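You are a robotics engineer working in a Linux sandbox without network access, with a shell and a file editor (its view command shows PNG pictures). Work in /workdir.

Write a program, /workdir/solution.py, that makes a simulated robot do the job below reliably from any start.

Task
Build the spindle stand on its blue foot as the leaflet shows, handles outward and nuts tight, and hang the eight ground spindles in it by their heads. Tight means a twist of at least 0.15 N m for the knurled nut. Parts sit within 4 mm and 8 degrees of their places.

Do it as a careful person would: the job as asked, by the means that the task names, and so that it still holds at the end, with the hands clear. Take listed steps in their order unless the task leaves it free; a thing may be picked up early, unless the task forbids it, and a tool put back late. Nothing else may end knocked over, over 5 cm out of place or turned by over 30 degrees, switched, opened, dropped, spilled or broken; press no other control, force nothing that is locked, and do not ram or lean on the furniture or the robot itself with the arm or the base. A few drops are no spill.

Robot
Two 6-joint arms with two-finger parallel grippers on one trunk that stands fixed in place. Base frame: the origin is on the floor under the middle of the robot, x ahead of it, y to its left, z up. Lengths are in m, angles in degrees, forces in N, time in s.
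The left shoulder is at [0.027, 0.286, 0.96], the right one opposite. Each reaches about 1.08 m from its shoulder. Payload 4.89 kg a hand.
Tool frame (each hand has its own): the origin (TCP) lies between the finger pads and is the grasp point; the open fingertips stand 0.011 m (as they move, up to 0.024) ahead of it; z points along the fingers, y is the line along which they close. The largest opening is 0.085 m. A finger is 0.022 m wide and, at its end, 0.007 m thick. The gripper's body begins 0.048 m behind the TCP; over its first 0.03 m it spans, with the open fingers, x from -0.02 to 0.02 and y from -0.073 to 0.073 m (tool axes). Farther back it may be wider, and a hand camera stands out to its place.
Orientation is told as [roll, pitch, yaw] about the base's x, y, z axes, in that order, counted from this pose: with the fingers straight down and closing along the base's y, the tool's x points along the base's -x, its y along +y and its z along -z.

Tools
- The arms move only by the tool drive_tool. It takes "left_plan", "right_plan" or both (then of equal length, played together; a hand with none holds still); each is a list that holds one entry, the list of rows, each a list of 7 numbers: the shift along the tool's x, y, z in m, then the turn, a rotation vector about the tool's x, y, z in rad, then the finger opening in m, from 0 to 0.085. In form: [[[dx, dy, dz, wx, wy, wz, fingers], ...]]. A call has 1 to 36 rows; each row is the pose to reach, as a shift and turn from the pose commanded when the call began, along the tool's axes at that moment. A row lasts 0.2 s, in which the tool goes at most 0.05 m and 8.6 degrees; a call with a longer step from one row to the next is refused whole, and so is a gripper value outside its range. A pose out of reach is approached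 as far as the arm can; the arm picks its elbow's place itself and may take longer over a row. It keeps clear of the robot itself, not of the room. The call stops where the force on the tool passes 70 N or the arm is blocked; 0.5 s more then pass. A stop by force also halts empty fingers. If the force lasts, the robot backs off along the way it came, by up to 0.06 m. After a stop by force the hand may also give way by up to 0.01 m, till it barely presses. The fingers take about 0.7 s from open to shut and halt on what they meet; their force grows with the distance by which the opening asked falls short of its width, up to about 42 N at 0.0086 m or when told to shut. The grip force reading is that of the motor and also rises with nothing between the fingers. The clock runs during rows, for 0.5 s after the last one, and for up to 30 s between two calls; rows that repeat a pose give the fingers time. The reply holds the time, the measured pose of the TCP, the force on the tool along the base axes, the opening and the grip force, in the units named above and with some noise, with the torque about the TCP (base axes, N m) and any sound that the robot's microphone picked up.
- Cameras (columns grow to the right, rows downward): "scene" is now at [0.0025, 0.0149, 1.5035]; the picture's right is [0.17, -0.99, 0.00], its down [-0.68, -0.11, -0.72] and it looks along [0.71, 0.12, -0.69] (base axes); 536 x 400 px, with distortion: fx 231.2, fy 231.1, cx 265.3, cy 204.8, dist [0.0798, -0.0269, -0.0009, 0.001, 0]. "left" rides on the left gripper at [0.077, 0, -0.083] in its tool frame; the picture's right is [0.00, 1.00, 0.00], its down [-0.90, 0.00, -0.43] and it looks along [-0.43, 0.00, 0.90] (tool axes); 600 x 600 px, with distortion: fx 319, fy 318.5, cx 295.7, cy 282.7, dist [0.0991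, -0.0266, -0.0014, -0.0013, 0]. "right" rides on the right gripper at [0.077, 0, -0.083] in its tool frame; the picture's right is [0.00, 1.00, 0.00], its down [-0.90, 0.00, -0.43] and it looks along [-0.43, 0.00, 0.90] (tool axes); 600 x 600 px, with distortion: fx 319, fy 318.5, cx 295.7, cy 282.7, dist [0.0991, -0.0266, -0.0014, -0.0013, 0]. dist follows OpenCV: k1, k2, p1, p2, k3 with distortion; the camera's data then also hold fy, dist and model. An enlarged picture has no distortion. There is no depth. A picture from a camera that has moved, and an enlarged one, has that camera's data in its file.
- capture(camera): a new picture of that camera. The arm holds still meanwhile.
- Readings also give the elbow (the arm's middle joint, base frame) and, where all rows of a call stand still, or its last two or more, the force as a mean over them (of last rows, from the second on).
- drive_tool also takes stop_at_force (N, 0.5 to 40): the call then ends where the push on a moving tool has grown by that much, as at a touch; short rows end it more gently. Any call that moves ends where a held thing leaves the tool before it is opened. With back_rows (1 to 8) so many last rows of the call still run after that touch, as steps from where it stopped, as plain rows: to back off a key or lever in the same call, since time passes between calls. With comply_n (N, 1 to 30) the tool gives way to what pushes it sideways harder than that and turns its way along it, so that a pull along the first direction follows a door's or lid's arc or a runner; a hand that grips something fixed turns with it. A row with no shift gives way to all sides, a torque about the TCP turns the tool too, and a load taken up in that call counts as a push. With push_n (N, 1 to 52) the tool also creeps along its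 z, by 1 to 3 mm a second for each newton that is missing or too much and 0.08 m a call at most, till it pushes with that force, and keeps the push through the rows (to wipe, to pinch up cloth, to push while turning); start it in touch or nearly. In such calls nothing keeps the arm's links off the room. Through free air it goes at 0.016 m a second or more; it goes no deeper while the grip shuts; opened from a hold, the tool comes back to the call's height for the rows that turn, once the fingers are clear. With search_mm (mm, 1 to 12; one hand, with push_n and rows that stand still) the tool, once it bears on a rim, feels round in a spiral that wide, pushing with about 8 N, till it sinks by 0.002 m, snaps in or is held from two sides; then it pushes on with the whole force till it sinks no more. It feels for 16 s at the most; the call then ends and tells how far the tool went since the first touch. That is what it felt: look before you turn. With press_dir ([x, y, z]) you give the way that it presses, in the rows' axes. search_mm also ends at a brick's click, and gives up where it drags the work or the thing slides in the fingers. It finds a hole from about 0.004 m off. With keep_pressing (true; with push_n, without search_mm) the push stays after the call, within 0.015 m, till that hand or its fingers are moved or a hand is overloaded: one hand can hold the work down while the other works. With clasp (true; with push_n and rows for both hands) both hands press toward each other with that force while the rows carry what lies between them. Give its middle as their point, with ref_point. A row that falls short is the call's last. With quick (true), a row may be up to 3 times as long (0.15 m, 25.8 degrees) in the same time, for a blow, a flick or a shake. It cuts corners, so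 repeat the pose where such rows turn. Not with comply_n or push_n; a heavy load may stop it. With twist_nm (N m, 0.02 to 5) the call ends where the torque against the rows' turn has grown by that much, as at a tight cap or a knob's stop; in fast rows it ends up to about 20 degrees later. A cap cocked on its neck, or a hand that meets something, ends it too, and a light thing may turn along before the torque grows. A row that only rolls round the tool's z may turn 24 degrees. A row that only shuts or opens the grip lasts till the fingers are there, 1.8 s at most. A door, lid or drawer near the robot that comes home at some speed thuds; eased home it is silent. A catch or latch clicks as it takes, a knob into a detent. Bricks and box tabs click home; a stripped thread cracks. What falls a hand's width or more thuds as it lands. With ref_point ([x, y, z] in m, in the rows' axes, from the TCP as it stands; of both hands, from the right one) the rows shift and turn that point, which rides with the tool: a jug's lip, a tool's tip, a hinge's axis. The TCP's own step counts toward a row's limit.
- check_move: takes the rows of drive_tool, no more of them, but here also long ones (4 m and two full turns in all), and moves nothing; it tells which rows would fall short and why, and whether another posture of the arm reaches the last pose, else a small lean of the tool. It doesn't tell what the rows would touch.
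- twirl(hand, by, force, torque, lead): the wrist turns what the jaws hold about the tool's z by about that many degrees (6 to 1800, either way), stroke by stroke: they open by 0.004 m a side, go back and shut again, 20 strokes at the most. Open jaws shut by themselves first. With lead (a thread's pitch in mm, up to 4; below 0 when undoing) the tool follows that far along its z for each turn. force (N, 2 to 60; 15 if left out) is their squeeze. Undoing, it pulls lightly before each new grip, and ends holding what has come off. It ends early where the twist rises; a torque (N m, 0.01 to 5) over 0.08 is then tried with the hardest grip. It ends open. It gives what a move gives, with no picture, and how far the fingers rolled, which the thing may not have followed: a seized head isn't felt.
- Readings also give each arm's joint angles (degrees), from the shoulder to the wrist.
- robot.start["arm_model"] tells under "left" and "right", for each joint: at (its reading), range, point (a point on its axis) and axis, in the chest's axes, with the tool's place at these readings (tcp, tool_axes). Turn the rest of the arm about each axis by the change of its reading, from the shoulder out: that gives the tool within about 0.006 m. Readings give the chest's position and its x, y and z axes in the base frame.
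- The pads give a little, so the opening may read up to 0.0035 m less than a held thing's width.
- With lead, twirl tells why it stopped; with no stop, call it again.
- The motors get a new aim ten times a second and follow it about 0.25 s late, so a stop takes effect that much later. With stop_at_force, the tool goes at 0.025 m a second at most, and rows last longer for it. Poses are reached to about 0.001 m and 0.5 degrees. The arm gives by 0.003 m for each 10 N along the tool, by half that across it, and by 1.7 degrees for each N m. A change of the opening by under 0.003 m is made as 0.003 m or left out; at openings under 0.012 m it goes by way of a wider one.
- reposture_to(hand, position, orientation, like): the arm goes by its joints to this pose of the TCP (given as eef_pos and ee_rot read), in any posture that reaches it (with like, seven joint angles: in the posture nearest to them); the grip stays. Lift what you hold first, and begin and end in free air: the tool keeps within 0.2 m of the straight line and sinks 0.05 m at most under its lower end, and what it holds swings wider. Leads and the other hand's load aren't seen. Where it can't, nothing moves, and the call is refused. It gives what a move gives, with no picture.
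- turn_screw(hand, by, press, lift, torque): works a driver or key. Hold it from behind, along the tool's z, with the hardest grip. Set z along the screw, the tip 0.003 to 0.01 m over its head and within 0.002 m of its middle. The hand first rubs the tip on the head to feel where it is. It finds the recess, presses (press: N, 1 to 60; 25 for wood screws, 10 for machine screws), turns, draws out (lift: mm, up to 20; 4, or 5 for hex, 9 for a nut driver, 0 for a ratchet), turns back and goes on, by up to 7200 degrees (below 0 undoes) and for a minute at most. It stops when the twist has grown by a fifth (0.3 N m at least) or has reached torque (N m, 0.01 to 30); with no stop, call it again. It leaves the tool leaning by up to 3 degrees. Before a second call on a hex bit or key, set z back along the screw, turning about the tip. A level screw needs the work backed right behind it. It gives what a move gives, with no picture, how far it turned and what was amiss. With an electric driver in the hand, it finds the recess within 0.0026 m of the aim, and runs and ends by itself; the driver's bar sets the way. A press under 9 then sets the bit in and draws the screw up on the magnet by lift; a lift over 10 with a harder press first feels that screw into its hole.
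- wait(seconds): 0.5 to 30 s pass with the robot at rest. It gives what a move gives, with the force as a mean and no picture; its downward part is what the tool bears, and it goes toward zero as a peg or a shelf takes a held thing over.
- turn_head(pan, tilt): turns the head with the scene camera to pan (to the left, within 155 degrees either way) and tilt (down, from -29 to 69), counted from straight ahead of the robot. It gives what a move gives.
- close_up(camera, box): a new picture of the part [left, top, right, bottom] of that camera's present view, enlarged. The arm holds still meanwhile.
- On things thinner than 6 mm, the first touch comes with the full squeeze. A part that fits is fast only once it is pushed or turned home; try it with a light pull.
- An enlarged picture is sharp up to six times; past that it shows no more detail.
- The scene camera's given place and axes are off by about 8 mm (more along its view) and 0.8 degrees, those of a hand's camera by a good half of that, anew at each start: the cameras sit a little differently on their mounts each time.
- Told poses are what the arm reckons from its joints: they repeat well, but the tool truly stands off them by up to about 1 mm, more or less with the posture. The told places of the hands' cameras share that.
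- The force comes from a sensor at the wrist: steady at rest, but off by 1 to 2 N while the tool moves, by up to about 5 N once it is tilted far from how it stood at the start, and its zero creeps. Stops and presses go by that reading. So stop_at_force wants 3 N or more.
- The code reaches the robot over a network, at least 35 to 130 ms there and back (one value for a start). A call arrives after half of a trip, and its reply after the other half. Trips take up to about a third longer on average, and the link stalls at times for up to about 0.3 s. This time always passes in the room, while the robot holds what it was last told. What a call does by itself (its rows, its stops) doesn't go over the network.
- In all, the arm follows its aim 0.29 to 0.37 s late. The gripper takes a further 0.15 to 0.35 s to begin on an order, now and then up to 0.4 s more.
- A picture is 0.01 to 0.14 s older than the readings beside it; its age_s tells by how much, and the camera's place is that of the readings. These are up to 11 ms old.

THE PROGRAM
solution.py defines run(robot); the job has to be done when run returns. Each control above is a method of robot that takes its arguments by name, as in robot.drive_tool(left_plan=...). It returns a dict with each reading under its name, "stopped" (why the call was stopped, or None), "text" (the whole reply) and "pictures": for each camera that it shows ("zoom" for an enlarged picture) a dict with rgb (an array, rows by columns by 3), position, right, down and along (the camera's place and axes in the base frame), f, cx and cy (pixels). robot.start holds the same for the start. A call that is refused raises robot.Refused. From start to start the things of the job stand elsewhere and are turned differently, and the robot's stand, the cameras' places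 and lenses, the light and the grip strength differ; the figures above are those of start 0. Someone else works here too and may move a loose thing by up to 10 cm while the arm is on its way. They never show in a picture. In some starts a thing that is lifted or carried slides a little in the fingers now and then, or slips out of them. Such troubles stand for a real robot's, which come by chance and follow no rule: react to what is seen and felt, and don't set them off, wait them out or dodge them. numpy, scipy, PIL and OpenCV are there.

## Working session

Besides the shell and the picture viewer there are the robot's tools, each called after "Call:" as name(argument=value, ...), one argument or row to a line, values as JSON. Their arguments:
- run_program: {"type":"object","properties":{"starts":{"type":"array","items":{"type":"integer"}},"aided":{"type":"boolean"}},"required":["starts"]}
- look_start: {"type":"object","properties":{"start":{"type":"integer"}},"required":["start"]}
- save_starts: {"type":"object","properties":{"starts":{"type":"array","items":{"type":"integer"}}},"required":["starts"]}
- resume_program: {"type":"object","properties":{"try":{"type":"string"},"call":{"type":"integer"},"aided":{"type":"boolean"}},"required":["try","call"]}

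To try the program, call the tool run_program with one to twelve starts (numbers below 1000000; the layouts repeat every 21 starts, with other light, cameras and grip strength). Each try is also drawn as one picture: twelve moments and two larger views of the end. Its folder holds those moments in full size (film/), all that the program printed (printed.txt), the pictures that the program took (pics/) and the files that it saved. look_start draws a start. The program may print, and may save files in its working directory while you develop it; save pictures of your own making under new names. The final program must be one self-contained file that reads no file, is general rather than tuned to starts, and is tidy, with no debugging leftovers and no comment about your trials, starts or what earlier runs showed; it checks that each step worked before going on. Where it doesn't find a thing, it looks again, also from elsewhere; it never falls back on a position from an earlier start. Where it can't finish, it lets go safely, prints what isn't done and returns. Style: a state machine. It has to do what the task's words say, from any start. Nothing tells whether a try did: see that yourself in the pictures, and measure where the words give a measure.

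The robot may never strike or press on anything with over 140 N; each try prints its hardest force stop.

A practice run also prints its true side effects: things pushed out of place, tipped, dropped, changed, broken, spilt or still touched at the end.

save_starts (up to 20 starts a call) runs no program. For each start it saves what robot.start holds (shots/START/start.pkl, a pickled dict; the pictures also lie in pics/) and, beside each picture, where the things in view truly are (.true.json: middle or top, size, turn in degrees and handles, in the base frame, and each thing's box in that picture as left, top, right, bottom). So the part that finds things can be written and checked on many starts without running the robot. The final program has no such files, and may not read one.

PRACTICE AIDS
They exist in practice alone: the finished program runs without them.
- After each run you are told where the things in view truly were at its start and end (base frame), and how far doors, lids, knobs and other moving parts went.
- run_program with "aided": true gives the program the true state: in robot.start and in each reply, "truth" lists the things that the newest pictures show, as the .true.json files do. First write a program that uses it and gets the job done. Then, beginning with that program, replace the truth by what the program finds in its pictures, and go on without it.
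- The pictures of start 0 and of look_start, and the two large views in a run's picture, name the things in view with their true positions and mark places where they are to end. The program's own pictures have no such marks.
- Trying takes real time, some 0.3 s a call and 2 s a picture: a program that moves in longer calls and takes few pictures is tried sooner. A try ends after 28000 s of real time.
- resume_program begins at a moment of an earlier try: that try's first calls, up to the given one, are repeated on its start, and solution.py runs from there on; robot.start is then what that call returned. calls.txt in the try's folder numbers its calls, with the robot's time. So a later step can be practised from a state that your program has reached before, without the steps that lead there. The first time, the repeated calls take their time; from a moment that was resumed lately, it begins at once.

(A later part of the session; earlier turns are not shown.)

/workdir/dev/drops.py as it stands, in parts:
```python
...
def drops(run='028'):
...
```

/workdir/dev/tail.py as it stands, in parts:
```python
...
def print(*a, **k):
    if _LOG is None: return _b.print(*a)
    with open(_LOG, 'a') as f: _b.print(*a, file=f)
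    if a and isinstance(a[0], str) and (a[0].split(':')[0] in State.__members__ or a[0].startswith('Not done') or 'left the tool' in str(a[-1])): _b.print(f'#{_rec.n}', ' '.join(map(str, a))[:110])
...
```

```bash
cd /workdir && cat src/70_spindles.py src/80_review.py src/90_job.py
```

```text
# ---------------------------------------------------------------- step 6: the spindles

SHANK_WIDTH, HEAD_WIDTH = 0.008, 0.012


def head_face(eye):
    """The end face of a spindle's head, with its dark centre hole."""
    return joined([circle(SPINDLE_LENGTH * Z, 0.0045, 24), circle(SPINDLE_LENGTH * Z, 0.0015, 16, 1)])


def tip_shape(eye):
    """A spindle's lower end, seen steeply from above."""
    rim = circle(0.0012 * Z, 0.004, 40)
    return joined([rim[rim.across @ unit(level(eye)) > 0.1], rod_outline(eye, 0.004, 0.002, 0.03, 6)])


def find_spindle(bench):
    """The pose of the spindle in the rack that lies nearest to the stand."""
    axis = np.linspace(0.01, 0.13, 25)[:, None] * Z
    for view in bench.views(bench.right, bench.rack([0.07, 0, 0.02]), 0.3):
        if bench.follow_rack(view):
            for slot in SPINDLE_SLOTS[::-1]:
                pixels = view.project((bench.rack @ slot)(axis))
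                if (view.shows(pixels) & ~is_wood(sample(view.image, pixels))).mean() > 0.7:
                    return bench.rack @ slot
    raise Setback("no spindle was found in the rack")


def fetch_spindle(bench, spindle):
    """Take a spindle by its shank with the right hand; returns its pose in that hand."""
    arm, opening = bench.right, 0.019
    for lean in range(10, 46, 5):
        axes = tool_axes(heading(spindle.R[:, 2]), lean)
        grasp = Pose(spindle(0.063 * Z) + (0.008 - fingertip_lead(SHANK_WIDTH)) * axes[:, 2], axes)
        if bench.allows(arm, grasp, grasp.shifted(0.12 * Z)):
            break
    else:
        raise Setback("the spindle is out of reach")
    bench.go(arm, grasp.shifted(-0.035 * grasp.R[:, 2]), opening)
    seen = sight(arm.look(), spindle_shape, spindle, Z, "spindle")
    take(arm, grasp.shifted(seen.p - spindle.p), 0.035, SHANK_WIDTH)
    held = arm.pose.inverse() @ seen
    arm.load = held(rod_points(SPINDLE_LENGTH))
    arm.shift(0.04 * Z, step=0.01)
    return held


def head_grasp(spindle, across):
    """The grasp on a spindle's head from beyond its end, with the camera on the side of `across`."""
    ahead = -spindle.R[:, 2]
    side = unit(across - (across @ ahead) * ahead)
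    return Pose(spindle((SHANK + 0.008 + fingertip_lead(HEAD_WIDTH)) * Z),
                np.column_stack([side, np.cross(ahead, side), ahead]))


def pass_spindle(bench, held):
    """Hand the spindle's head from the right hand to the left; returns its pose in the left hand."""
    giver, taker = bench.right, bench.left
    lean = 90 - angle_between(held.R[:, 2], Z)
    for x, tilt, head, y in product((0.04, 0.005, -0.03), (45, 55, 65), (75, 90, 60), (0.04, 0.08, 0.0)):
        offer = Pose(bench.rack([x, y, 0.17]), tool_axes(head, lean + 90 - tilt))
        grasp = head_grasp(offer @ held, offer.R[:, 1])
        before, waiting = (grasp.shifted(-back * grasp.R[:, 2]) for back in (0.035, 0.065))
        if (bench.allows(giver, offer) and bench.allows(taker, grasp, before, waiting)
                and room([grasp, offer], 0.03, bench.all_things(taker)).min() > 0.015):
            break
    else:
        raise Setback("the hands cannot meet")
    bench.go(giver, offer)
    check_hold(giver, SHANK_WIDTH, "spindle")
    bench.go(taker, waiting, 0.026)
    taker.move(before)
    spindle = giver.pose @ held
    seen, share = find_head(taker.look_at([spindle(0.126 * Z)], 60), spindle, 0.008)
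    note("offered", spindle.inverse()(seen.p) * 1e3, share)
    if share < 0.5:
        raise Setback("the spindle's head is not where it should be")
    take(taker, head_grasp(seen, giver.pose.R[:, 1]), 0.035, HEAD_WIDTH)
    note("both", taker.force, giver.force)
    held = taker.pose.inverse() @ seen
    taker.load = held(rod_points(SPINDLE_LENGTH))
    giver.grip(0.03)
    giver.shift(-0.06 * giver.pose.R[:, 2])
    return held


def find_head(view, spindle, reach):
    """A spindle's pose, shifted to where a picture shows its head's face; and how well it does."""
    spindle = scan([view], head_face, spindle, reach, step=0.0005)
    spindle = refine([view], head_face, spindle, leeway(0.001, 0.001, 0.002), (0.0008, 0.0005, 0.0003))
    return spindle, agreement([view], head_face, spindle, 0.0002)


def hangs(view, mouth):
    """Whether a picture shows a spindle's head resting on the mouth of a hole."""
    place = Pose(mouth - SHANK * Z)
    seen, share = find_head(view, place, 0.002)
    note("  hangs", (seen.p - place.p) * 1e3, share)
    return share > 0.6 and norm(seen.p - place.p) < 0.0035


def hanging_spindle(view, guess):
    """Measure the spindle that hangs from the hand, by its head's face and by its tip."""
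    head, share = find_head(view, guess, 0.008)
    if share < 0.5:
        raise Setback("the spindle does not sit in the fingers as it should")
    tip = scan([view], tip_shape, head, 0.004, step=0.0005)
    tip = refine([view], tip_shape, tip, leeway(0.001, 0.001), (0.0008, 0.0005))
    note("spindle in hand", (head.p - guess.p) * 1e3, share, "tip", (tip.p - head.p) * 1e3, agreement([view], tip_shape, tip, 0.0004))
    lean = swing(head.R[:, 2], head(SPINDLE_LENGTH * Z) - tip.p)
    return Pose(tip.p, rotation(lean) @ head.R)


def hang_spindle(bench, held, hole):
    """Lower the spindle in the left hand through a hole until its head rests on the plate."""
    arm = bench.left

    def mouth():
        return bench.stand(HOLES[hole] + PLATE_TOP * Z)

    def hand_over(height):
        axes = tool_axes(bench.stand.yaw + 90)
        axes = rotation(swing(axes @ held.R[:, 2], Z)) @ axes
        return Pose(mouth() + height * Z - axes @ held.p, axes)

    def depth():
        return (mouth() - (arm.pose @ held).p)[2]

    bench.go(arm, hand_over(0.048))
    for _ in range(4):
        check_hold(arm, HEAD_WIDTH, "spindle")
        spindle = arm.pose @ held
        view = arm.look_at([spindle.p, spindle(SPINDLE_LENGTH * Z), mouth()], 30)
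        seen = scan([view], hole_shape, Pose(mouth()), 0.006, step=0.0007)
        seen, share = follow([view], hole_shape, seen, 0, 0, leeway(0.001, 0.001))
        note("hole", (seen.p - mouth()) * 1e3, share)
        if share < 0.6:
            raise Setback("the stand is no longer where it was")
        bench.stand = bench.stand.shifted(seen.p - mouth())
        held = arm.pose.inverse() @ hanging_spindle(view, spindle)
        arm.settle(hand_over(0.004), held.p, within=0.0003)
        touched = arm.shift(-0.013 * Z, step=0.003, stop_at_force=4)
        note("down", touched, ((arm.pose @ held).p - mouth()) * 1e3, arm.force)
        if depth() < 0.005:
            arm.feel(5, 0.003)
            note("felt", ((arm.pose @ held).p - mouth()) * 1e3, arm.force)
        if depth() > 0.004:
            break
        arm.move(hand_over(0.048), step=0.02)
    else:
        raise Setback("the spindle would not enter its hole")
    arm.shift(-(SHANK + 0.003 - depth()) * Z, step=0.005, stop_at_force=6)
    note("hung", ((arm.pose @ held).p - mouth()) * 1e3, arm.force)
    arm.grip(0.021)
    arm.shift(0.05 * Z)
    if not hangs(arm.look_at([mouth() + 0.014 * Z], 50), mouth()):
        raise Setback("the spindle does not hang by its head")


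# ---------------------------------------------------------------- looking over the stand


def stand_by_plate(bench, view):
    """The stand's pose if a picture shows the plate lying on its legs, else None."""
    middle, shape = bench.stand(PLATE_TOP * Z), plate_with(bench.handles_on, bench.spindles_in)
    plate, score = find_flat([view], is_yellow, [(0.0, 0.0, 0.085, 0.064)], middle, 0.2, 0.004,
                             bench.stand.yaw + np.arange(-90, 90, 3), 0.012)
    plate, share = follow([view], shape, plate, 0.027, 3, leeway(0.002, 0.002, yaw=1))
    note("stand by yellow", score, plate.p, plate.yaw, share)
    return plate @ Pose(-PLATE_TOP * Z) if score > 0.5 and share > 0.42 else None


def locate_stand(bench, arm):
    """Find the stand again, wherever it has got to, and see whether the plate lies on it."""
    for view in bench.views(arm, bench.stand(0.06 * Z), 0.33):
        stand = stand_by_plate(bench, view) if len(bench.legs_in) == len(CORNERS) else None
        if stand is not None:
            bench.stand, bench.plate_on = stand, True
            return
        foot = None if bench.plate_on else bench.foot_in(view, bench.stand.p, 0.3)
        if foot is not None:
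            bench.stand = Pose(at_height(foot.p, bench.stand.p[2]), about(Z, foot.yaw))
            return
    raise Setback("the stand was not found")


def sits(views, shape, place):
    """Whether the pictures show a part in its place."""
    pose, share = follow(views, shape, place, 0, 0, leeway(0.0005, 0.0005, 0.002))
    note("  sits", shape.__name__, (pose.p - place.p) * 1e3, share)
    return share > 0.55 and norm(pose.p - place.p) < 0.0035


def review_legs(bench, arm):
    """Take stock of the legs that stand in their sockets."""
    views = [bench.view(arm, bench.stand(0.06 * Z), 0.3, lean=lean, turn=turn) for lean, turn in ((20, -25), (35, 25))]
    bench.legs_in = [k for k in range(len(CORNERS)) if sits(views, leg_shape, bench.stand @ leg_place(k))]


def parts_at_end(bench, view, end):
    """The parts that a picture shows in their places at one end of the plate."""
    plate = bench.stand @ Pose(PLATE_TOP * Z)
    plate = follow([view], plate_with(bench.handles_on, bench.spindles_in), plate, 0.005, 0, leeway(0.002, 0.002))[0]
    stand = plate @ Pose(-PLATE_TOP * Z)
    marks = handle_place(stand, end)([[x, y, z] for x, z in ((-0.005, 0), (0.005, 0), (0.0335, -0.003))
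                                      for y in np.linspace(-0.02, 0.02, 7)])
    found = {("handle", end)} if is_green(sample(view.image, view.project(marks))).mean() > 0.85 else set()
    found |= {("nut", k) for k, corner in enumerate(CORNERS)
              if corner[0] * end > 0 and nut_on_stud(view, nut_seat(stand, k)) is not None}
    return found | {("spindle", k) for k, hole in enumerate(HOLES)
                    if hole[0] * end > 0 and hangs(view, stand(hole + PLATE_TOP * Z))}


def review_top(bench, arm):
    """Take stock of the parts on the plate; one that seems to be missing is looked for from other sides."""
    expected = {*product(["handle"], bench.handles_on), *product(["nut"], bench.nuts_on),
                *product(["spindle"], bench.spindles_in)}
    found = set()
    for lean, turn in ((0, 0), (20, 35), (20, -35)):
        for end in HANDLE_ENDS:
            bench.visit(arm, bench.stand([0.06 * end, 0, PLATE_TOP]), 0.22, lean=lean, turn=turn)
            view = arm.look_at(bench.stand([[x * end, y, HANDLE_TOP] for x in (0, 0.135) for y in (-0.065, 0.065)]))
            found |= parts_at_end(bench, view, end)
        if expected <= found:
            break
    bench.handles_on, bench.nuts_on, bench.spindles_in = (sorted(k for name, k in found if name == kind)
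                                                          for kind in ("handle", "nut", "spindle"))
    bench.nuts_tight = [k for k in bench.nuts_on if k in bench.nuts_tight]


def review_stand(bench, arm):
    """Take stock of the parts that are in their places."""
    locate_stand(bench, arm)
    if bench.plate_on:
        review_top(bench, arm)
    elif len(bench.legs_in) < len(CORNERS):
        review_legs(bench, arm)
    note("review", bench.legs_in, bench.plate_on, bench.handles_on, bench.nuts_on, bench.nuts_tight, bench.spindles_in)


# ---------------------------------------------------------------- the state machine

MOST_SETBACKS = 5


class State(Enum):
    SURVEY = auto()
    PLACE_FOOT = auto()
    CALIBRATE_RIGHT = auto()
    FETCH_LEG = auto()
    SEAT_LEG = auto()
    FETCH_PLATE = auto()
    SEAT_PLATE = auto()
    FETCH_HANDLE = auto()
    SEAT_HANDLE = auto()
    FIND_NUT = auto()
    TURN_NUT = auto()
    FETCH_NUT = auto()
    SET_NUT = auto()
    TIGHTEN_NUT = auto()
    FETCH_SPINDLE = auto()
    PASS_SPINDLE = auto()
    HANG_SPINDLE = auto()
    RECOVER = auto()
    INSPECT = auto()
    GIVE_UP = auto()
    FINISH = auto()
    END = auto()


# The states that begin with a part in a hand: which hand, and how wide the part is there.
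CARRYING = {State.SEAT_LEG: ("left", LEG_SIDE), State.SEAT_PLATE: ("left", PLATE_THICKNESS),
            State.SEAT_HANDLE: ("left", BAR_WIDTH), State.SET_NUT: ("left", NUT_WIDTH),
            State.PASS_SPINDLE: ("right", SHANK_WIDTH), State.HANG_SPINDLE: ("left", HEAD_WIDTH)}


def first_missing(places, filled):
    return next(place for place in places if place not in filled)


class Job:
    """Each state is a method that does one step, checks it, and returns the next state."""

    def __init__(self, bench):
        self.bench = bench
        self.state = self.failed = State.SURVEY
        self.setbacks = self.turnings = 0
        self.least_lacking = np.inf
        self.foot_placed = self.right_calibrated = self.legs_found = False
        self.held = self.end = self.nut = self.nut_near = None

    def run(self):
        while self.state is not State.END:
            checkpoint(self)
            try:
                self.state = getattr(self, self.state.name.lower())()
            except Exception as setback:
                note(setback if isinstance(setback, Setback) else __import__("traceback").format_exc())
                print(f"{self.state.name}: {setback}")
                self.state = self.after_setback()

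    def after_setback(self):
        if self.state in (State.GIVE_UP, State.FINISH):
            return State.END
        if self.state is not State.RECOVER:
            self.failed = self.state
        self.setbacks += 1
        return State.RECOVER if self.setbacks <= MOST_SETBACKS else State.GIVE_UP

    def left_to_do(self):
        """The steps in the leaflet's order, each with its first state and how many parts it still lacks."""
        bench = self.bench
        return [(State.PLACE_FOOT, "foot", int(not self.foot_placed)),
                (State.FETCH_LEG, "leg", len(CORNERS) - len(bench.legs_in)),
                (State.FETCH_PLATE, "plate", int(not bench.plate_on)),
                (State.FETCH_HANDLE, "handle", len(HANDLE_ENDS) - len(bench.handles_on)),
                (State.TIGHTEN_NUT, "tightening", len(bench.nuts_on) - len(bench.nuts_tight)),
                (State.FIND_NUT, "nut", len(CORNERS) - len(bench.nuts_on)),
                (State.FETCH_SPINDLE, "spindle", len(HOLES) - len(bench.spindles_in))]

    def next_step(self):
        steps = [(state, count) for state, _, count in self.left_to_do() if count]
        lacking = sum(count for _, count in steps)
        if lacking < self.least_lacking:
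            self.least_lacking, self.setbacks = lacking, 0
        if self.foot_placed and not self.right_calibrated:
            return State.CALIBRATE_RIGHT
        return steps[0][0] if steps else State.INSPECT

    # -- getting ready

    def survey(self):
        bench = self.bench
        bench.call_up(bench.left)
        bench.find_foot()
        bench.call_up(bench.right)
        bench.find_rack()
        bench.standing_legs = [bench.rack @ slot for slot in LEG_SLOTS]
        bench.stand = bench.calibrate(bench.call_up(bench.left))
        return self.next_step()

    def place_foot(self):
        bench = self.bench
        bench.call_up(bench.left)
        measure_foot(bench)
        pivot, goal = place_for_foot(bench, [bench.view(bench.left, bench.stand(-FOOT_HEIGHT * Z) - 0.03 * X, 0.45)])
        for _ in range(4):
            if norm(bench.stand.p - goal.p) < 0.012 and abs(wrap(bench.stand.yaw - goal.yaw)) < 6:
                self.foot_placed = True
                return self.next_step()
            slide_foot(bench, pivot, goal)
            measure_foot(bench)
        raise Setback("the foot would not go to its place")

    def calibrate_right(self):
        self.bench.calibrate(self.bench.call_up(self.bench.right))
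        self.right_calibrated = True
        return self.next_step()

    # -- the leaflet's steps

    def fetch_leg(self):
        bench = self.bench
        bench.call_up(bench.left)
        if not self.legs_found:
            find_legs(bench)
        if not bench.standing_legs:
            raise Setback("no leg was found")
        self.held = fetch_leg(bench)
        self.legs_found = bool(bench.standing_legs)
        return State.SEAT_LEG

    def seat_leg(self):
        corner = first_missing(range(len(CORNERS)), self.bench.legs_in)
        seat_leg(self.bench, self.held, corner)
        self.bench.legs_in.append(corner)
        return self.next_step()

    def fetch_plate(self):
        self.bench.call_up(self.bench.left)
        self.held = fetch_plate(self.bench)
        return State.SEAT_PLATE

    def seat_plate(self):
        seat_plate(self.bench, self.held)
        self.bench.plate_on = True
        return self.next_step()

    def fetch_handle(self):
        self.bench.call_up(self.bench.left)
        self.held, self.end = fetch_handle(self.bench)
        return State.SEAT_HANDLE

    def seat_handle(self):
        seat_handle(self.bench, self.held, self.end)
        self.bench.handles_on.append(self.end)
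        return self.next_step()

    def find_nut(self):
        bench = self.bench
        if self.nut_near is None:
            survey_nuts(bench)
            bench.loose_nuts.sort(key=lambda nut: nut.p[1])
            self.nut_near = bench.loose_nuts.pop().p
        near, self.nut_near = self.nut_near, None
        self.nut = measure_nut(bench, bench.call_up(bench.right), near)
        upright = standing_flat(bench, bench.right, self.nut)
        if upright is None or screwing_grasp(bench, upright) is None:
            return State.TURN_NUT
        self.nut = upright
        return State.FETCH_NUT

    def turn_nut(self):
        self.turnings += 1
        if self.turnings > 4:
            self.turnings = 0
            raise Setback("the nut would not stand upright")
        self.nut_near = turn_nut(self.bench, self.bench.right, self.nut)
        return State.FIND_NUT

    def fetch_nut(self):
        self.turnings = 0
        self.bench.call_up(self.bench.left)
        self.held = fetch_nut(self.bench, self.nut)
        return State.SET_NUT

    def set_nut(self):
        corner = first_missing(range(len(CORNERS)), self.bench.nuts_on)
        set_nut(self.bench, self.held, corner)
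        self.bench.nuts_on.append(corner)
        return State.TIGHTEN_NUT

    def tighten_nut(self):
        corner = first_missing(self.bench.nuts_on[::-1], self.bench.nuts_tight)
        tighten_nut(self.bench, corner)
        self.bench.nuts_tight.append(corner)
        return self.next_step()

    def fetch_spindle(self):
        bench = self.bench
        bench.go(bench.left, Pose(bench.stand([-0.02, -0.05, 0.3]), tool_axes()))
        self.held = fetch_spindle(bench, find_spindle(bench))
        return State.PASS_SPINDLE

    def pass_spindle(self):
        self.held = pass_spindle(self.bench, self.held)
        return State.HANG_SPINDLE

    def hang_spindle(self):
        hole = first_missing(range(len(HOLES)), self.bench.spindles_in)
        hang_spindle(self.bench, self.held, hole)
        self.bench.spindles_in.append(hole)
        return self.next_step()

    # -- checks, setbacks and the end

    def inspect(self):
        """Look the finished stand over."""
        review_stand(self.bench, self.bench.call_up(self.bench.left))
        if self.next_step() is not State.INSPECT:
            raise Setback("a part is not in its place")
        return State.FINISH

    def recover(self):
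        """Get the hands clear, look at the stand again, and go on from what is found."""
        bench, self.legs_found = self.bench, False
        side, width = CARRYING.get(self.failed, (None, 0.0))
        carrier = getattr(bench, side) if side and holds(getattr(bench, side), width) else None
        for arm in (bench.left, bench.right):
            bench.clear(arm, keep_hold=arm is carrier)
        if self.failed is State.SURVEY:
            return State.SURVEY
        if not self.right_calibrated:
            bench.call_up(bench.left)
            measure_foot(bench)
            return State.PLACE_FOOT
        if carrier is None:
            bench.call_up(bench.right)
            bench.find_rack()
            review_stand(bench, bench.call_up(bench.left))
            return self.next_step()
        if carrier is bench.left:
            bench.stand_aside(carrier)
            locate_stand(bench, bench.right)
            bench.park(bench.right)
        return self.failed

    def give_up(self):
        print("Not done:", ", ".join(f"{count} x {name}" for _, name, count in self.left_to_do() if count) or "the last check")
        for arm in (self.bench.left, self.bench.right):
            self.bench.put_down(arm)
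        return State.FINISH

    def finish(self):
        for arm in (self.bench.left, self.bench.right):
            self.bench.clear(arm)
            self.bench.park(arm)
        return State.END


def run(robot):
    Job(Bench(robot)).run()
```

```bash
cd /workdir && cat dev/build.sh dev/ed.py dev/tail.py dev/off.py dev/inject.py dev/drops.py dev/v1.py dev/all.py dev/quick.py; nproc; ls runs | tail -30
```

```text
#!/bin/bash
cd /workdir; cat src/*.py dev/tail.py "$@" > solution.py; python3 -m py_compile solution.py
def sub(f,a,b,n=1):
    f='/workdir/src/'+f if '/' not in f else f
    s=open(f).read(); assert s.count(a)>=1,(f,a); assert n!=1 or s.count(a)==1,(f,a,s.count(a)); open(f,'w').write(s.replace(a,b))
def cut(f,a,b,new):
    """replace from the start of a up to the start of b (None: the end)"""
    f='/workdir/src/'+f; s=open(f).read(); assert s.count(a)==1,(f,a,s.count(a)); i=s.index(a); j=len(s) if b is None else s.index(b,i+1)
    open(f,'w').write(s[:i]+new+s[j:])

# ======== development only
import pickle, os, time as _time
np.set_printoptions(precision=4, suppress=True, linewidth=200)
class Recorder:
    def __init__(s, robot):
        s._r = robot; s.start = robot.start; s.Refused = robot.Refused; s.n = 0; s.log = []
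        s._save('start', {}, robot.start)
    def _save(s, name, kw, r):
        r = dict(r); pics = {}
        for k, p in r.get('pictures', {}).items():
            p = dict(p); f = f'i{s.n:04d}_{k}.png'; cv2.imwrite(f, p['rgb'][:, :, ::-1]); p['rgb'] = f; pics[k] = p
        r['pictures'] = pics
        with open('rec.pkl', 'ab') as f: pickle.dump((s.n, name, kw, r), f)
    def __getattr__(s, name):
        def f(**kw):
            try: r = getattr(s._r, name)(**kw)
            except s.Refused as e:
                with open('rec.pkl', 'ab') as g: pickle.dump((s.n, 'refused', kw, {'text': str(e)}), g)
                raise
            s.n += 1; s._save(name, kw, r)
            x = extra(r)
            if x and x != 'every row is in reach' and name not in ('close_up', 'twirl') and (not x.startswith('stopped in row') or '|' in x): print(f'   [{s.n} {name}]', x[:400])
            return r
        return f
def extra(r):
    skip = ('stops so far', 'left_', 'right_', 'clock', 'chest', 'head', 'left joints', 'right joints', 'pictures', 'truth', 'taken')
    return ' | '.join(l for l in r['text'].split('\n') if l and not l.startswith(skip))
def info(a, tag=''):
    l = a.link.readings; d = a.side
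    print(f"{tag:12s}#{a.link.robot.n} t={l['clock']} p={l[d+'_eef_pos']} r={l[d+'_ee_rot']} F={l[d+'_force']} T={l[d+'_wrist_torque']} w={l[d+'_width']} g={l[d+'_gripper_force']}", 'STOP' if l['stopped'] else '')
def truth(link, name):
    return [(t['centre'], t['yaw'], t['tilt']) for t in link.readings.get('truth') or [] if name in t['name']]
def records(folder):
    out = []
    with open(f'/workdir/runs/{folder}/rec.pkl', 'rb') as f:
        while True:
            try: out.append(pickle.load(f))
            except EOFError: return out
def with_pics(folder, r):
    r = dict(r); r['pictures'] = {k: dict(p, rgb=cv2.imread(f'/workdir/runs/{folder}/' + p['rgb'])[:, :, ::-1].copy()) for k, p in r['pictures'].items()}
    return r
class Resumed:
    def __init__(s, robot, folder):
        s._r = robot; s.now = robot.start; s.start = with_pics(folder, records(folder)[0][3]); s.Refused = robot.Refused
    def __getattr__(s, n): return getattr(s._r, n)
def resumed(robot, folder, n):
    r = Resumed(robot, folder); rec = Recorder(r); rec.n = n; link = Link(rec); link.readings.update(r.now)
    return link
_rec = None
import builtins as _b
_LOG = None if os.getcwd() == '/workdir' else 'log.txt'
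def print(*a, **k):
    if _LOG is None: return _b.print(*a)
    with open(_LOG, 'a') as f: _b.print(*a, file=f)
    if a and isinstance(a[0], str) and (a[0].split(':')[0] in State.__members__ or a[0].startswith('Not done') or 'left the tool' in str(a[-1])): _b.print(f'#{_rec.n}', ' '.join(map(str, a))[:110])
def note(*a):
    print(f'#{_rec.n if _rec else 0}', *[round(x, 4) if isinstance(x, float) else x for x in a])
def begin(robot):
    global _rec
    _rec = Recorder(robot); return Bench(_rec)
def save(bench, name):
    d = {k: v for k, v in vars(bench).items() if k not in ('link', 'left', 'right')}
    enc = lambda v: ('P', v.p, v.R) if isinstance(v, Pose) else [enc(x) for x in v] if isinstance(v, list) else v
    d = {k: enc(v) for k, v in d.items()}
    pickle.dump((_rec.n, d, [(a.mount, a.gains, a.opening, a.top) for a in (bench.left, bench.right)]), open(f'state_{name}.pkl', 'wb'))
    print('SAVED', name, _rec.n)
def restore(robot, folder, name):
    global _rec
    n, d, arms = pickle.load(open(f'/workdir/runs/{folder}/state_{name}.pkl', 'rb'))
    r = Resumed(robot, folder); _rec = Recorder(r); _rec.n = n; b = Bench(_rec); b.link.readings.update(r.now)
    dec = lambda v: Pose(v[1], v[2]) if isinstance(v, tuple) and len(v) == 3 and isinstance(v[0], str) else [dec(x) for x in v] if isinstance(v, list) else v
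    for k, v in d.items():
        if k != 'top': setattr(b, k, dec(v))
    for a, s in zip((b.left, b.right), arms): a.mount, a.gains, a.opening, a.top = (*s, 0.74)[:4]
    return b
def _enc(v): return ('P', v.p, v.R) if isinstance(v, Pose) else ('S', v.name) if isinstance(v, State) else [_enc(x) for x in v] if isinstance(v, list) else v
def _dec(v):
    if isinstance(v, tuple) and len(v) and isinstance(v[0], str): return Pose(v[1], v[2]) if v[0] == 'P' else State[v[1]]
    return [_dec(x) for x in v] if isinstance(v, list) else v
_t0 = _time.time()
def checkpoint(job):
    b = job.bench
    d = dict(job={k: _enc(v) for k, v in vars(job).items() if k != 'bench'},
             bench={k: _enc(v) for k, v in vars(b).items() if k not in ('link', 'left', 'right')},
             arms=[(a.mount, a.gains, a.opening, a.top) for a in (b.left, b.right)])
    with open('states.pkl', 'ab') as f: pickle.dump((_rec.n, d), f)
    print(f"== #{_rec.n} {job.state.name} t={b.link.readings['clock']:.0f} real={_time.time()-_t0:.0f} cpu={_time.process_time():.0f}", flush=True)
def states(folder):
    out = []
    with open(f'/workdir/runs/{folder}/states.pkl', 'rb') as f:
        while True:
            try: out.append(pickle.load(f))
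            except EOFError: return out
def load_state(job, folder, n):
    d = [d for k, d in states(folder) if k <= n][-1]; b = job.bench
    for k, v in d['job'].items(): setattr(job, k, _dec(v))
    for k, v in d['bench'].items(): setattr(b, k, _dec(v))
    for a, s in zip((b.left, b.right), d['arms']): a.mount, a.gains, a.opening, a.top = s
def resume_job(robot, folder, n):
    global _rec
    r = Resumed(robot, folder); _rec = Recorder(r); _rec.n = n; b = Bench(_rec); b.link.readings.update(r.now)
    job = Job(b); load_state(job, folder, n); return job
"""offline helpers: exec the sources, load recorded views"""
import glob,sys,time
exec(''.join(open(f).read() for f in sorted(glob.glob('/workdir/src/*.py')))+open('/workdir/dev/tail.py').read())
_cache={}
def recs(folder):
    if folder not in _cache: _cache[folder]=records(folder)
    return _cache[folder]
def view(folder,n,mount=np.zeros(6),side=None):
    acc={}
    for k,name,kw,r in recs(folder):
        acc.update(r)
        if k==n and r.get('pictures'):
            side=side or kw.get('camera'); r=with_pics(folder,acc)
            pic=r['pictures'].get('zoom') or r['pictures'][side]
            if side=='scene': v=View(pic)
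            else:
                tool=Pose(r[side+'_eef_pos'],Rotation.from_euler('xyz',r[side+'_ee_rot'],degrees=True).as_matrix()@FINGERS_DOWN)
                v=View(pic,mount,1.0,tool,r[side+'_width'])
            v.reply=r; return v
def oldview(f,mount=np.zeros(6),side='left'):
    pic,r,_=pickle.load(open(f'/workdir/runs/{f}.pkl','rb'))
    tool=Pose(r[side+'_eef_pos'],Rotation.from_euler('xyz',r[side+'_ee_rot'],degrees=True).as_matrix()@FINGERS_DOWN)
    return View(pic,mount,1.0,tool,r[side+'_width'])
def draw(v,items=(),k=1,mask=False,gain=1.3,label=None):
    im=np.clip(v.image*gain,0,255).astype(np.uint8)
    if mask: im[cv2.morphologyEx(v.clear,cv2.MORPH_GRADIENT,np.ones((2,2),np.uint8))>0]=(0,255,255)
    im=cv2.resize(im,None,fx=k,fy=k,interpolation=cv2.INTER_CUBIC)
    for j,it in enumerate(items):
        P=seen_from(v,it[0],it[1]).placed(it[1]).points if isinstance(it,tuple) else np.reshape(it,(-1,3))
        for u in np.clip(v.project(P),-1e3,1e4): cv2.circle(im,(int(round(((u[0]+.5)*k-.5)*16)),int(round(((u[1]+.5)*k-.5)*16))),16,[(255,0,0),(0,255,0),(255,0,255)][j%3],-1,cv2.LINE_AA,4)
    im=np.ascontiguousarray(im[::-1,::-1])
    if label: cv2.putText(im,str(label),(4,16),0,0.5,(255,255,255),1)
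    return im
def show(ims,nc=3,S=None):
    S=S or max(max(i.shape[:2]) for i in ims); a=[]
    for im in ims:
        if im.ndim==2: im=np.dstack([im]*3)
        im=np.clip(im,0,255).astype(np.uint8); k=S/max(im.shape[:2])
        if k!=1: im=cv2.resize(im,None,fx=k,fy=k,interpolation=cv2.INTER_AREA if k<1 else cv2.INTER_CUBIC)
        c=np.zeros((S,S,3),np.uint8); c[:im.shape[0],:im.shape[1]]=im[:S,:S]; a.append(c)
    while len(a)%nc: a.append(np.zeros((S,S,3),np.uint8))
    cv2.imwrite('/workdir/pics/m.png',np.vstack([np.hstack(a[i:i+nc]) for i in range(0,len(a),nc)])[:,:,::-1])
M0=np.r_[np.array([-2.8112,3.3612,-6.7835])/1000,np.radians([0.3903,0.1759,0.4389])]
def crop(v,items,point,half=30,k=6,gain=1.5):
    im=draw(v,items,k=k,gain=gain); u=v.project(point); x,y=(im.shape[1]-u[0]*k,im.shape[0]-u[1]*k)
    return im[max(0,int(y-half*k)):int(y+half*k),max(0,int(x-half*k)):int(x+half*k)]
def calls(folder,a,b,side='left'):
    for k,name,kw,r in recs(folder):
        if a<=k<=b:
            pl=[len(v[0]) for n,v in kw.items() if n.endswith('_plan')]
            sd=[n[:-5] for n in kw if n.endswith('_plan')]; sd=sd[0] if sd else side
            o={n:v for n,v in kw.items() if not n.endswith('_plan')}
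            print(k,name,sd if pl else '',pl or '',o or '',*([r['clock'],r[sd+'_eef_pos'],r[sd+'_ee_rot'],'F',r[sd+'_force'],'w',r[sd+'_width'],r[sd+'_joint angles']] if sd+'_eef_pos' in r else []),extra(r)[:160] if name!='close_up' else '')
def truths(folder,a,b,word=''):
    for k,name,kw,r in recs(folder):
        if a<=k<=b and r.get('truth') and r.get('pictures'):
            print(k,[(t['name'].split()[-1],t['centre'],t['yaw'],t['tilt']) for t in r['truth'] if word in t['name']])
class FakeRobot:
    Refused=Exception
    def __init__(s,folder): s.start=with_pics(folder,recs(folder)[0][3])
def job_at(folder,n):
    b=Bench(FakeRobot(folder)); job=Job(b); load_state(job,folder,n)
    for k,name,kw,r in recs(folder):
        if k<=n and name!='refused': b.link.readings.update({a:v for a,v in r.items() if a!='pictures'})
    return job
def seen(folder,n):
    """the view of call n with the calibration known then"""
    b=job_at(folder,n).bench; side=[kw['camera'] for k,name,kw,r in recs(folder) if k==n and 'camera' in kw][0]; a=getattr(b,side)
    v=view(folder,n,a.mount); v.image*=a.gains; return v
# ---- injected drops (development only)
START = int(os.getcwd().split('start')[-1]) if 'start' in os.getcwd() else 0
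INJ = dict(side=None, rows=0)
_drive = Arm.drive
def inj_drive(self, poses, origin=None, **options):
    moving = any(norm(p.p - self.pose.p) > 0.002 for p in poses)
    if INJ['side'] == self.side and self.opening == 0 and self.width > 0.004 and moving:
        if INJ['rows'] < len(poses) or 'stop_at_force' in options:
            k = min(INJ['rows'], len(poses) - 1) if 'stop_at_force' not in options else 0
            INJ['side'] = None
            use = poses[:k + 2] if 'stop_at_force' not in options else [self.pose] * 2
            use = use + use[-1:] * 2
            plan = self.plan(use, origin or self.pose)
            for row in plan[self.side + '_plan'][0][k:]: row[6] = min(self.width + 0.022, 0.085)
            self.link.call('drive_tool', **plan)
            note('INJECTED', self.side, self.pose.p)
            self.opening = min(self.width, 0.085)
            self.link.call('wait', seconds=1.5)
            self.load = NO_LOAD
            raise Setback('injected drop')
        INJ['rows'] -= len(poses)
    return _drive(self, poses, origin, **options)
Arm.drive = inj_drive
def step(job):
    checkpoint(job)
    try: job.state = getattr(job, job.state.name.lower())()
    except Setback as e:
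        print(f'{job.state.name}: {e}'); job.state = job.after_setback()
def until(job, *states):
    while job.state not in states + (State.END,): step(job)
import re,ast,glob
def drops(run='028'):
    out=[]
    for f in sorted(glob.glob(f'/workdir/runs/{run}_start*/log.txt')):
        folder=f.split('/')[-2]; wide=[]; cur=None; inj=None
        for l in open(f):
            m=re.match(r'#(\d+) (.*)',l)
            if not m: continue
            n,t=int(m[1]),m[2]
            if t.startswith('ARMED'): inj=None
            elif t.startswith('INJECTED'): inj=t[9:]
            elif t.startswith('SURVEY'): wide=[]; kind=t.split()[1]
            elif t.startswith('  wide'): wide.append(n)
            elif t.startswith('DROPPED'): cur=dict(folder=folder,kind=kind,wide=list(wide),close=[],truth=ast.literal_eval(t[8:]),inj=inj); out.append(cur)
            elif t.startswith('  close'): cur['close'].append(n)
    return out
exec(open('dev/off.py').read()); exec(open('dev/drops.py').read())
D=drops(); ims=[]
for i in map(int,sys.argv[2:]):
    d=D[i]; v=seen(d['folder'],d['close'][int(sys.argv[1])]); c=np.array(d['truth']['centre'])
    im=crop(v,[],c,half=175 if d['kind']=='plate' else 135,k=2,gain=1.25).copy(); cv2.putText(im,str(i),(4,24),0,0.9,(255,255,255),2); ims.append(im)
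show(ims,4,450)
def run(robot):
    Job(begin(robot)).run()
def quick_tighten(bench, corner):
    arm = bench.left
    bench.link.call("twirl", hand="left", by=200, force=15, torque=TIGHT, lead=1)
    arm.opening = arm.width
    arm.shift(0.04 * Z)
def run(robot):
    globals()['tighten_nut'] = quick_tighten
    real = nut_on_stud
    globals()['nut_on_stud'] = lambda view, seat: None if real(view, seat) is None else 0.0
    Job(begin(robot)).run()
2
024_start37
024_start38
024_start39
024_start40
025_start42
025_start43
025_start44
025_start45
025_start46
025_start47
025_start48
025_start49
025_start50
025_start51
025_start53
025_start58
026_start47
027_start47
028_start1
028_start10
028_start11
028_start2
028_start3
028_start45
028_start5
028_start50
028_start6
028_start7
028_start8
028_start9
```

```bash
cd /workdir && for d in runs/01[5-9]_* runs/02[0-8]_*; do if [ -f $d/log.txt ]; then awk -v d=$d '/^== /{st=$3} /left the tool|has left the hand/{print d, st, substr($0,1,110)}' $d/log.txt; fi; done | head -60; ls runs | wc -l; python3 -c "import cv2; print(cv2.__version__, hasattr(cv2,'createLineSegmentDetector'))"
```

```text
runs/024_start33 SET_NUT    [406 drive_tool] heard: thud | stopped in row 12 (left hand): the held thing left the tool; the commanded p
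runs/024_start33 SET_NUT SET_NUT: the left arm was stopped: stopped in row 12 (left hand): the held thing left the tool; the commanded 
runs/024_start36 PASS_SPINDLE    [739 drive_tool] heard: thud | stopped in row 12 (right hand): the held thing left the tool; the commanded 
runs/024_start36 PASS_SPINDLE PASS_SPINDLE: the right arm was stopped: stopped in row 12 (right hand): the held thing left the tool; the com
runs/024_start38 TURN_NUT    [277 drive_tool] heard: thud | stopped in row 13 (right hand): the held thing left the tool; the commanded 
runs/024_start38 TURN_NUT TURN_NUT: the right arm was stopped: stopped in row 13 (right hand): the held thing left the tool; the command
runs/025_start43 TURN_NUT #272 the right arm was stopped: stopped in row 25 (right hand): the held thing left the tool; the commanded po
runs/025_start43 TURN_NUT TURN_NUT: the right arm was stopped: stopped in row 25 (right hand): the held thing left the tool; the command
runs/025_start43 SET_NUT #442 the nut has left the hand
runs/025_start43 SET_NUT SET_NUT: the nut has left the hand
runs/025_start47 SEAT_PLATE #195 the plate has left the hand
runs/025_start47 SEAT_PLATE SEAT_PLATE: the plate has left the hand
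runs/025_start48 SET_NUT #360 the left arm was stopped: stopped in row 5 (left hand): the held thing left the tool; the commanded pose 
runs/025_start48 SET_NUT SET_NUT: the left arm was stopped: stopped in row 5 (left hand): the held thing left the tool; the commanded p
runs/025_start48 SET_NUT #512 the left arm was stopped: stopped in row 7 (left hand): the held thing left the tool; the commanded pose 
runs/025_start48 SET_NUT SET_NUT: the left arm was stopped: stopped in row 7 (left hand): the held thing left the tool; the commanded p
runs/025_start49 SEAT_PLATE #190 the plate has left the hand
runs/025_start49 SEAT_PLATE SEAT_PLATE: the plate has left the hand
runs/028_start2 SEAT_PLATE #258 setback the plate has left the hand
runs/028_start7 SEAT_LEG SEAT_LEG: the left arm was stopped: stopped in row 15 (left hand): the held thing left the tool; the commanded
68
4.12.0 True
```

```bash
cd /workdir && python3 dev/v1.py 0 11 13 15 17 19 53 54 55 56 60 61 62 && python3 - <<'E'
exec(open('dev/drops.py').read())
for i,d in enumerate(drops()):
    if d['kind'] in('leg','spindle'): print(i,d['folder'],d['kind'],d['wide'],d['close'],{k:d['truth'][k] for k in ('centre','yaw','tilt')})
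E
```

```text
0 028_start1 leg [90, 93, 96, 101, 104, 107] [110, 113, 116] {'centre': [0.753, 0.211, 0.824], 'yaw': 0.0, 'tilt': 5}
1 028_start1 leg [132, 135, 138, 143, 146, 149] [154, 157, 160] {'centre': [0.714, -0.033, 0.773], 'yaw': 90.0, 'tilt': 105}
2 028_start1 leg [179, 182, 185, 190, 193, 196] [199, 202, 205] {'centre': [0.701, -0.006, 0.761], 'yaw': 161.0, 'tilt': 86}
3 028_start1 leg [179, 182, 185, 190, 193, 196] [210, 213, 216] {'centre': [0.63, -0.021, 0.758], 'yaw': 177.0, 'tilt': 103}
4 028_start1 leg [234, 237, 240, 245, 248, 251] [256, 259, 262] {'centre': [0.824, -0.054, 0.769], 'yaw': 90.0, 'tilt': 103}
11 028_start10 spindle [318, 321, 324, 329, 332, 335] [340, 343, 346] {'centre': [0.753, -0.076, 0.768], 'yaw': 156.0, 'tilt': 109}
12 028_start10 spindle [380, 383, 386, 391, 394, 397] [402, 405, 408] {'centre': [0.753, -0.063, 0.767], 'yaw': 135.0, 'tilt': 108}
13 028_start10 spindle [380, 383, 386, 391, 394, 397] [411, 414, 417] {'centre': [0.735, -0.047, 0.753], 'yaw': -38.0, 'tilt': 96}
14 028_start10 spindle [452, 455, 458, 463, 466, 469] [474, 477, 480] {'centre': [0.774, -0.053, 0.763], 'yaw': 112.0, 'tilt': 104}
15 028_start10 spindle [452, 455, 458, 463, 466, 469] [483, 486, 489] {'centre': [0.693, -0.062, 0.757], 'yaw': 170.0, 'tilt': 99}
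16 028_start10 spindle [522, 525, 528, 533, 536, 539] [544, 547, 550] {'centre': [0.694, -0.066, 0.757], 'yaw': 175.0, 'tilt': 100}
17 028_start10 spindle [522, 525, 528, 533, 536, 539] [555, 558, 561] {'centre': [0.754, 0.004, 0.753], 'yaw': -70.0, 'tilt': 96}
18 028_start10 spindle [596, 599, 602, 607, 610, 613] [616, 619, 622] {'centre': [0.753, 0.01, 0.752], 'yaw': -65.0, 'tilt': 95}
19 028_start10 spindle [596, 599, 602, 607, 610, 613] [627, 630, 633] {'centre': [0.715, -0.034, 0.759], 'yaw': -15.0, 'tilt': 86}
20 028_start10 spindle [667, 670, 673, 678, 681, 684] [689, 692, 695] {'centre': [0.722, -0.03, 0.759], 'yaw': -2.0, 'tilt': 86}
21 028_start10 spindle [667, 670, 673, 678, 681, 684] [700, 703, 706] {'centre': [0.756, 0.018, 0.758], 'yaw': 144.0, 'tilt': 101}
25 028_start11 spindle [304, 307, 310, 315, 318, 321] [324, 327, 330] {'centre': [0.793, 0.36, 0.772], 'yaw': -81.0, 'tilt': 90}
26 028_start11 spindle [304, 307, 310, 315, 318, 321] [333, 336, 339] {'centre': [0.798, 0.328, 0.772], 'yaw': -81.0, 'tilt': 90}
27 028_start11 spindle [304, 307, 310, 315, 318, 321] [342, 345, 348] {'centre': [0.804, 0.297, 0.772], 'yaw': -81.0, 'tilt': 90}
28 028_start11 spindle [304, 307, 310, 315, 318, 321] [351, 354, 357] {'centre': [0.81, 0.265, 0.772], 'yaw': -81.0, 'tilt': 90}
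29 028_start11 spindle [304, 307, 310, 315, 318, 321] [360, 363, 366] {'centre': [0.815, 0.234, 0.772], 'yaw': -81.0, 'tilt': 90}
30 028_start11 spindle [304, 307, 310, 315, 318, 321] [369, 372, 375] {'centre': [0.82, 0.202, 0.772], 'yaw': -81.0, 'tilt': 90}
31 028_start11 spindle [304, 307, 310, 315, 318, 321] [378, 381, 384] {'centre': [0.825, 0.17, 0.772], 'yaw': -81.0, 'tilt': 90}
32 028_start11 spindle [304, 307, 310, 315, 318, 321] [387, 390, 393] {'centre': [0.83, 0.139, 0.772], 'yaw': -81.0, 'tilt': 90}
33 028_start2 leg [173, 176, 179, 184, 187, 190] [193, 196, 199] {'centre': [0.793, 0.085, 0.83], 'yaw': -91.0, 'tilt': 4}
38 028_start3 leg [179, 182, 185, 190, 193, 196] [201, 204, 207] {'centre': [0.718, -0.093, 0.83], 'yaw': -92.0, 'tilt': 4}
41 028_start5 leg [91, 94, 97, 102, 105, 108] [111, 114, 117] {'centre': [0.754, 0.134, 0.757], 'yaw': 90.0, 'tilt': 98}
42 028_start5 leg [166, 169, 172, 177, 180, 183] [188, 191, 194] {'centre': [0.763, -0.144, 0.843], 'yaw': -90.0, 'tilt': 26}
43 028_start5 leg [166, 169, 172, 177, 180, 183] [197, 200, 203] {'centre': [0.764, -0.175, 0.83], 'yaw': -90.0, 'tilt': 4}
53 028_start8 spindle [307, 310, 313, 318, 321, 324] [327, 330, 333] {'centre': [0.774, 0.311, 0.884], 'yaw': -2.0, 'tilt': 90}
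54 028_start8 spindle [356, 359, 362, 367, 370, 373] [378, 381, 384] {'centre': [0.785, -0.012, 0.755], 'yaw': 1.0, 'tilt': 89}
55 028_start8 spindle [475, 478, 481, 486, 489, 492] [497, 500, 503] {'centre': [0.865, -0.021, 0.774], 'yaw': 117.0, 'tilt': 88}
56 028_start8 spindle [524, 527, 530, 535, 538, 541] [546, 549, 552] {'centre': [0.876, -0.059, 0.775], 'yaw': -80.0, 'tilt': 85}
59 028_start9 spindle [329, 332, 335, 340, 343, 346] [349, 352, 355] {'centre': [0.762, 0.189, 0.836], 'yaw': 10.0, 'tilt': 0}
60 028_start9 spindle [389, 392, 395, 400, 403, 406] [409, 412, 415] {'centre': [0.85, 0.144, 0.755], 'yaw': 111.0, 'tilt': 98}
61 028_start9 spindle [450, 453, 456, 461, 464, 467] [470, 473, 476] {'centre': [0.968, 0.234, 0.782], 'yaw': -176.0, 'tilt': 122}
62 028_start9 spindle [498, 501, 504, 509, 512, 515] [520, 523, 526] {'centre': [0.745, -0.087, 0.755], 'yaw': -173.0, 'tilt': 89}
63 028_start9 spindle [601, 604, 607, 612, 615, 618] [623, 626, 629] {'centre': [0.78, -0.034, 0.762], 'yaw': -30.0, 'tilt': 90}
```

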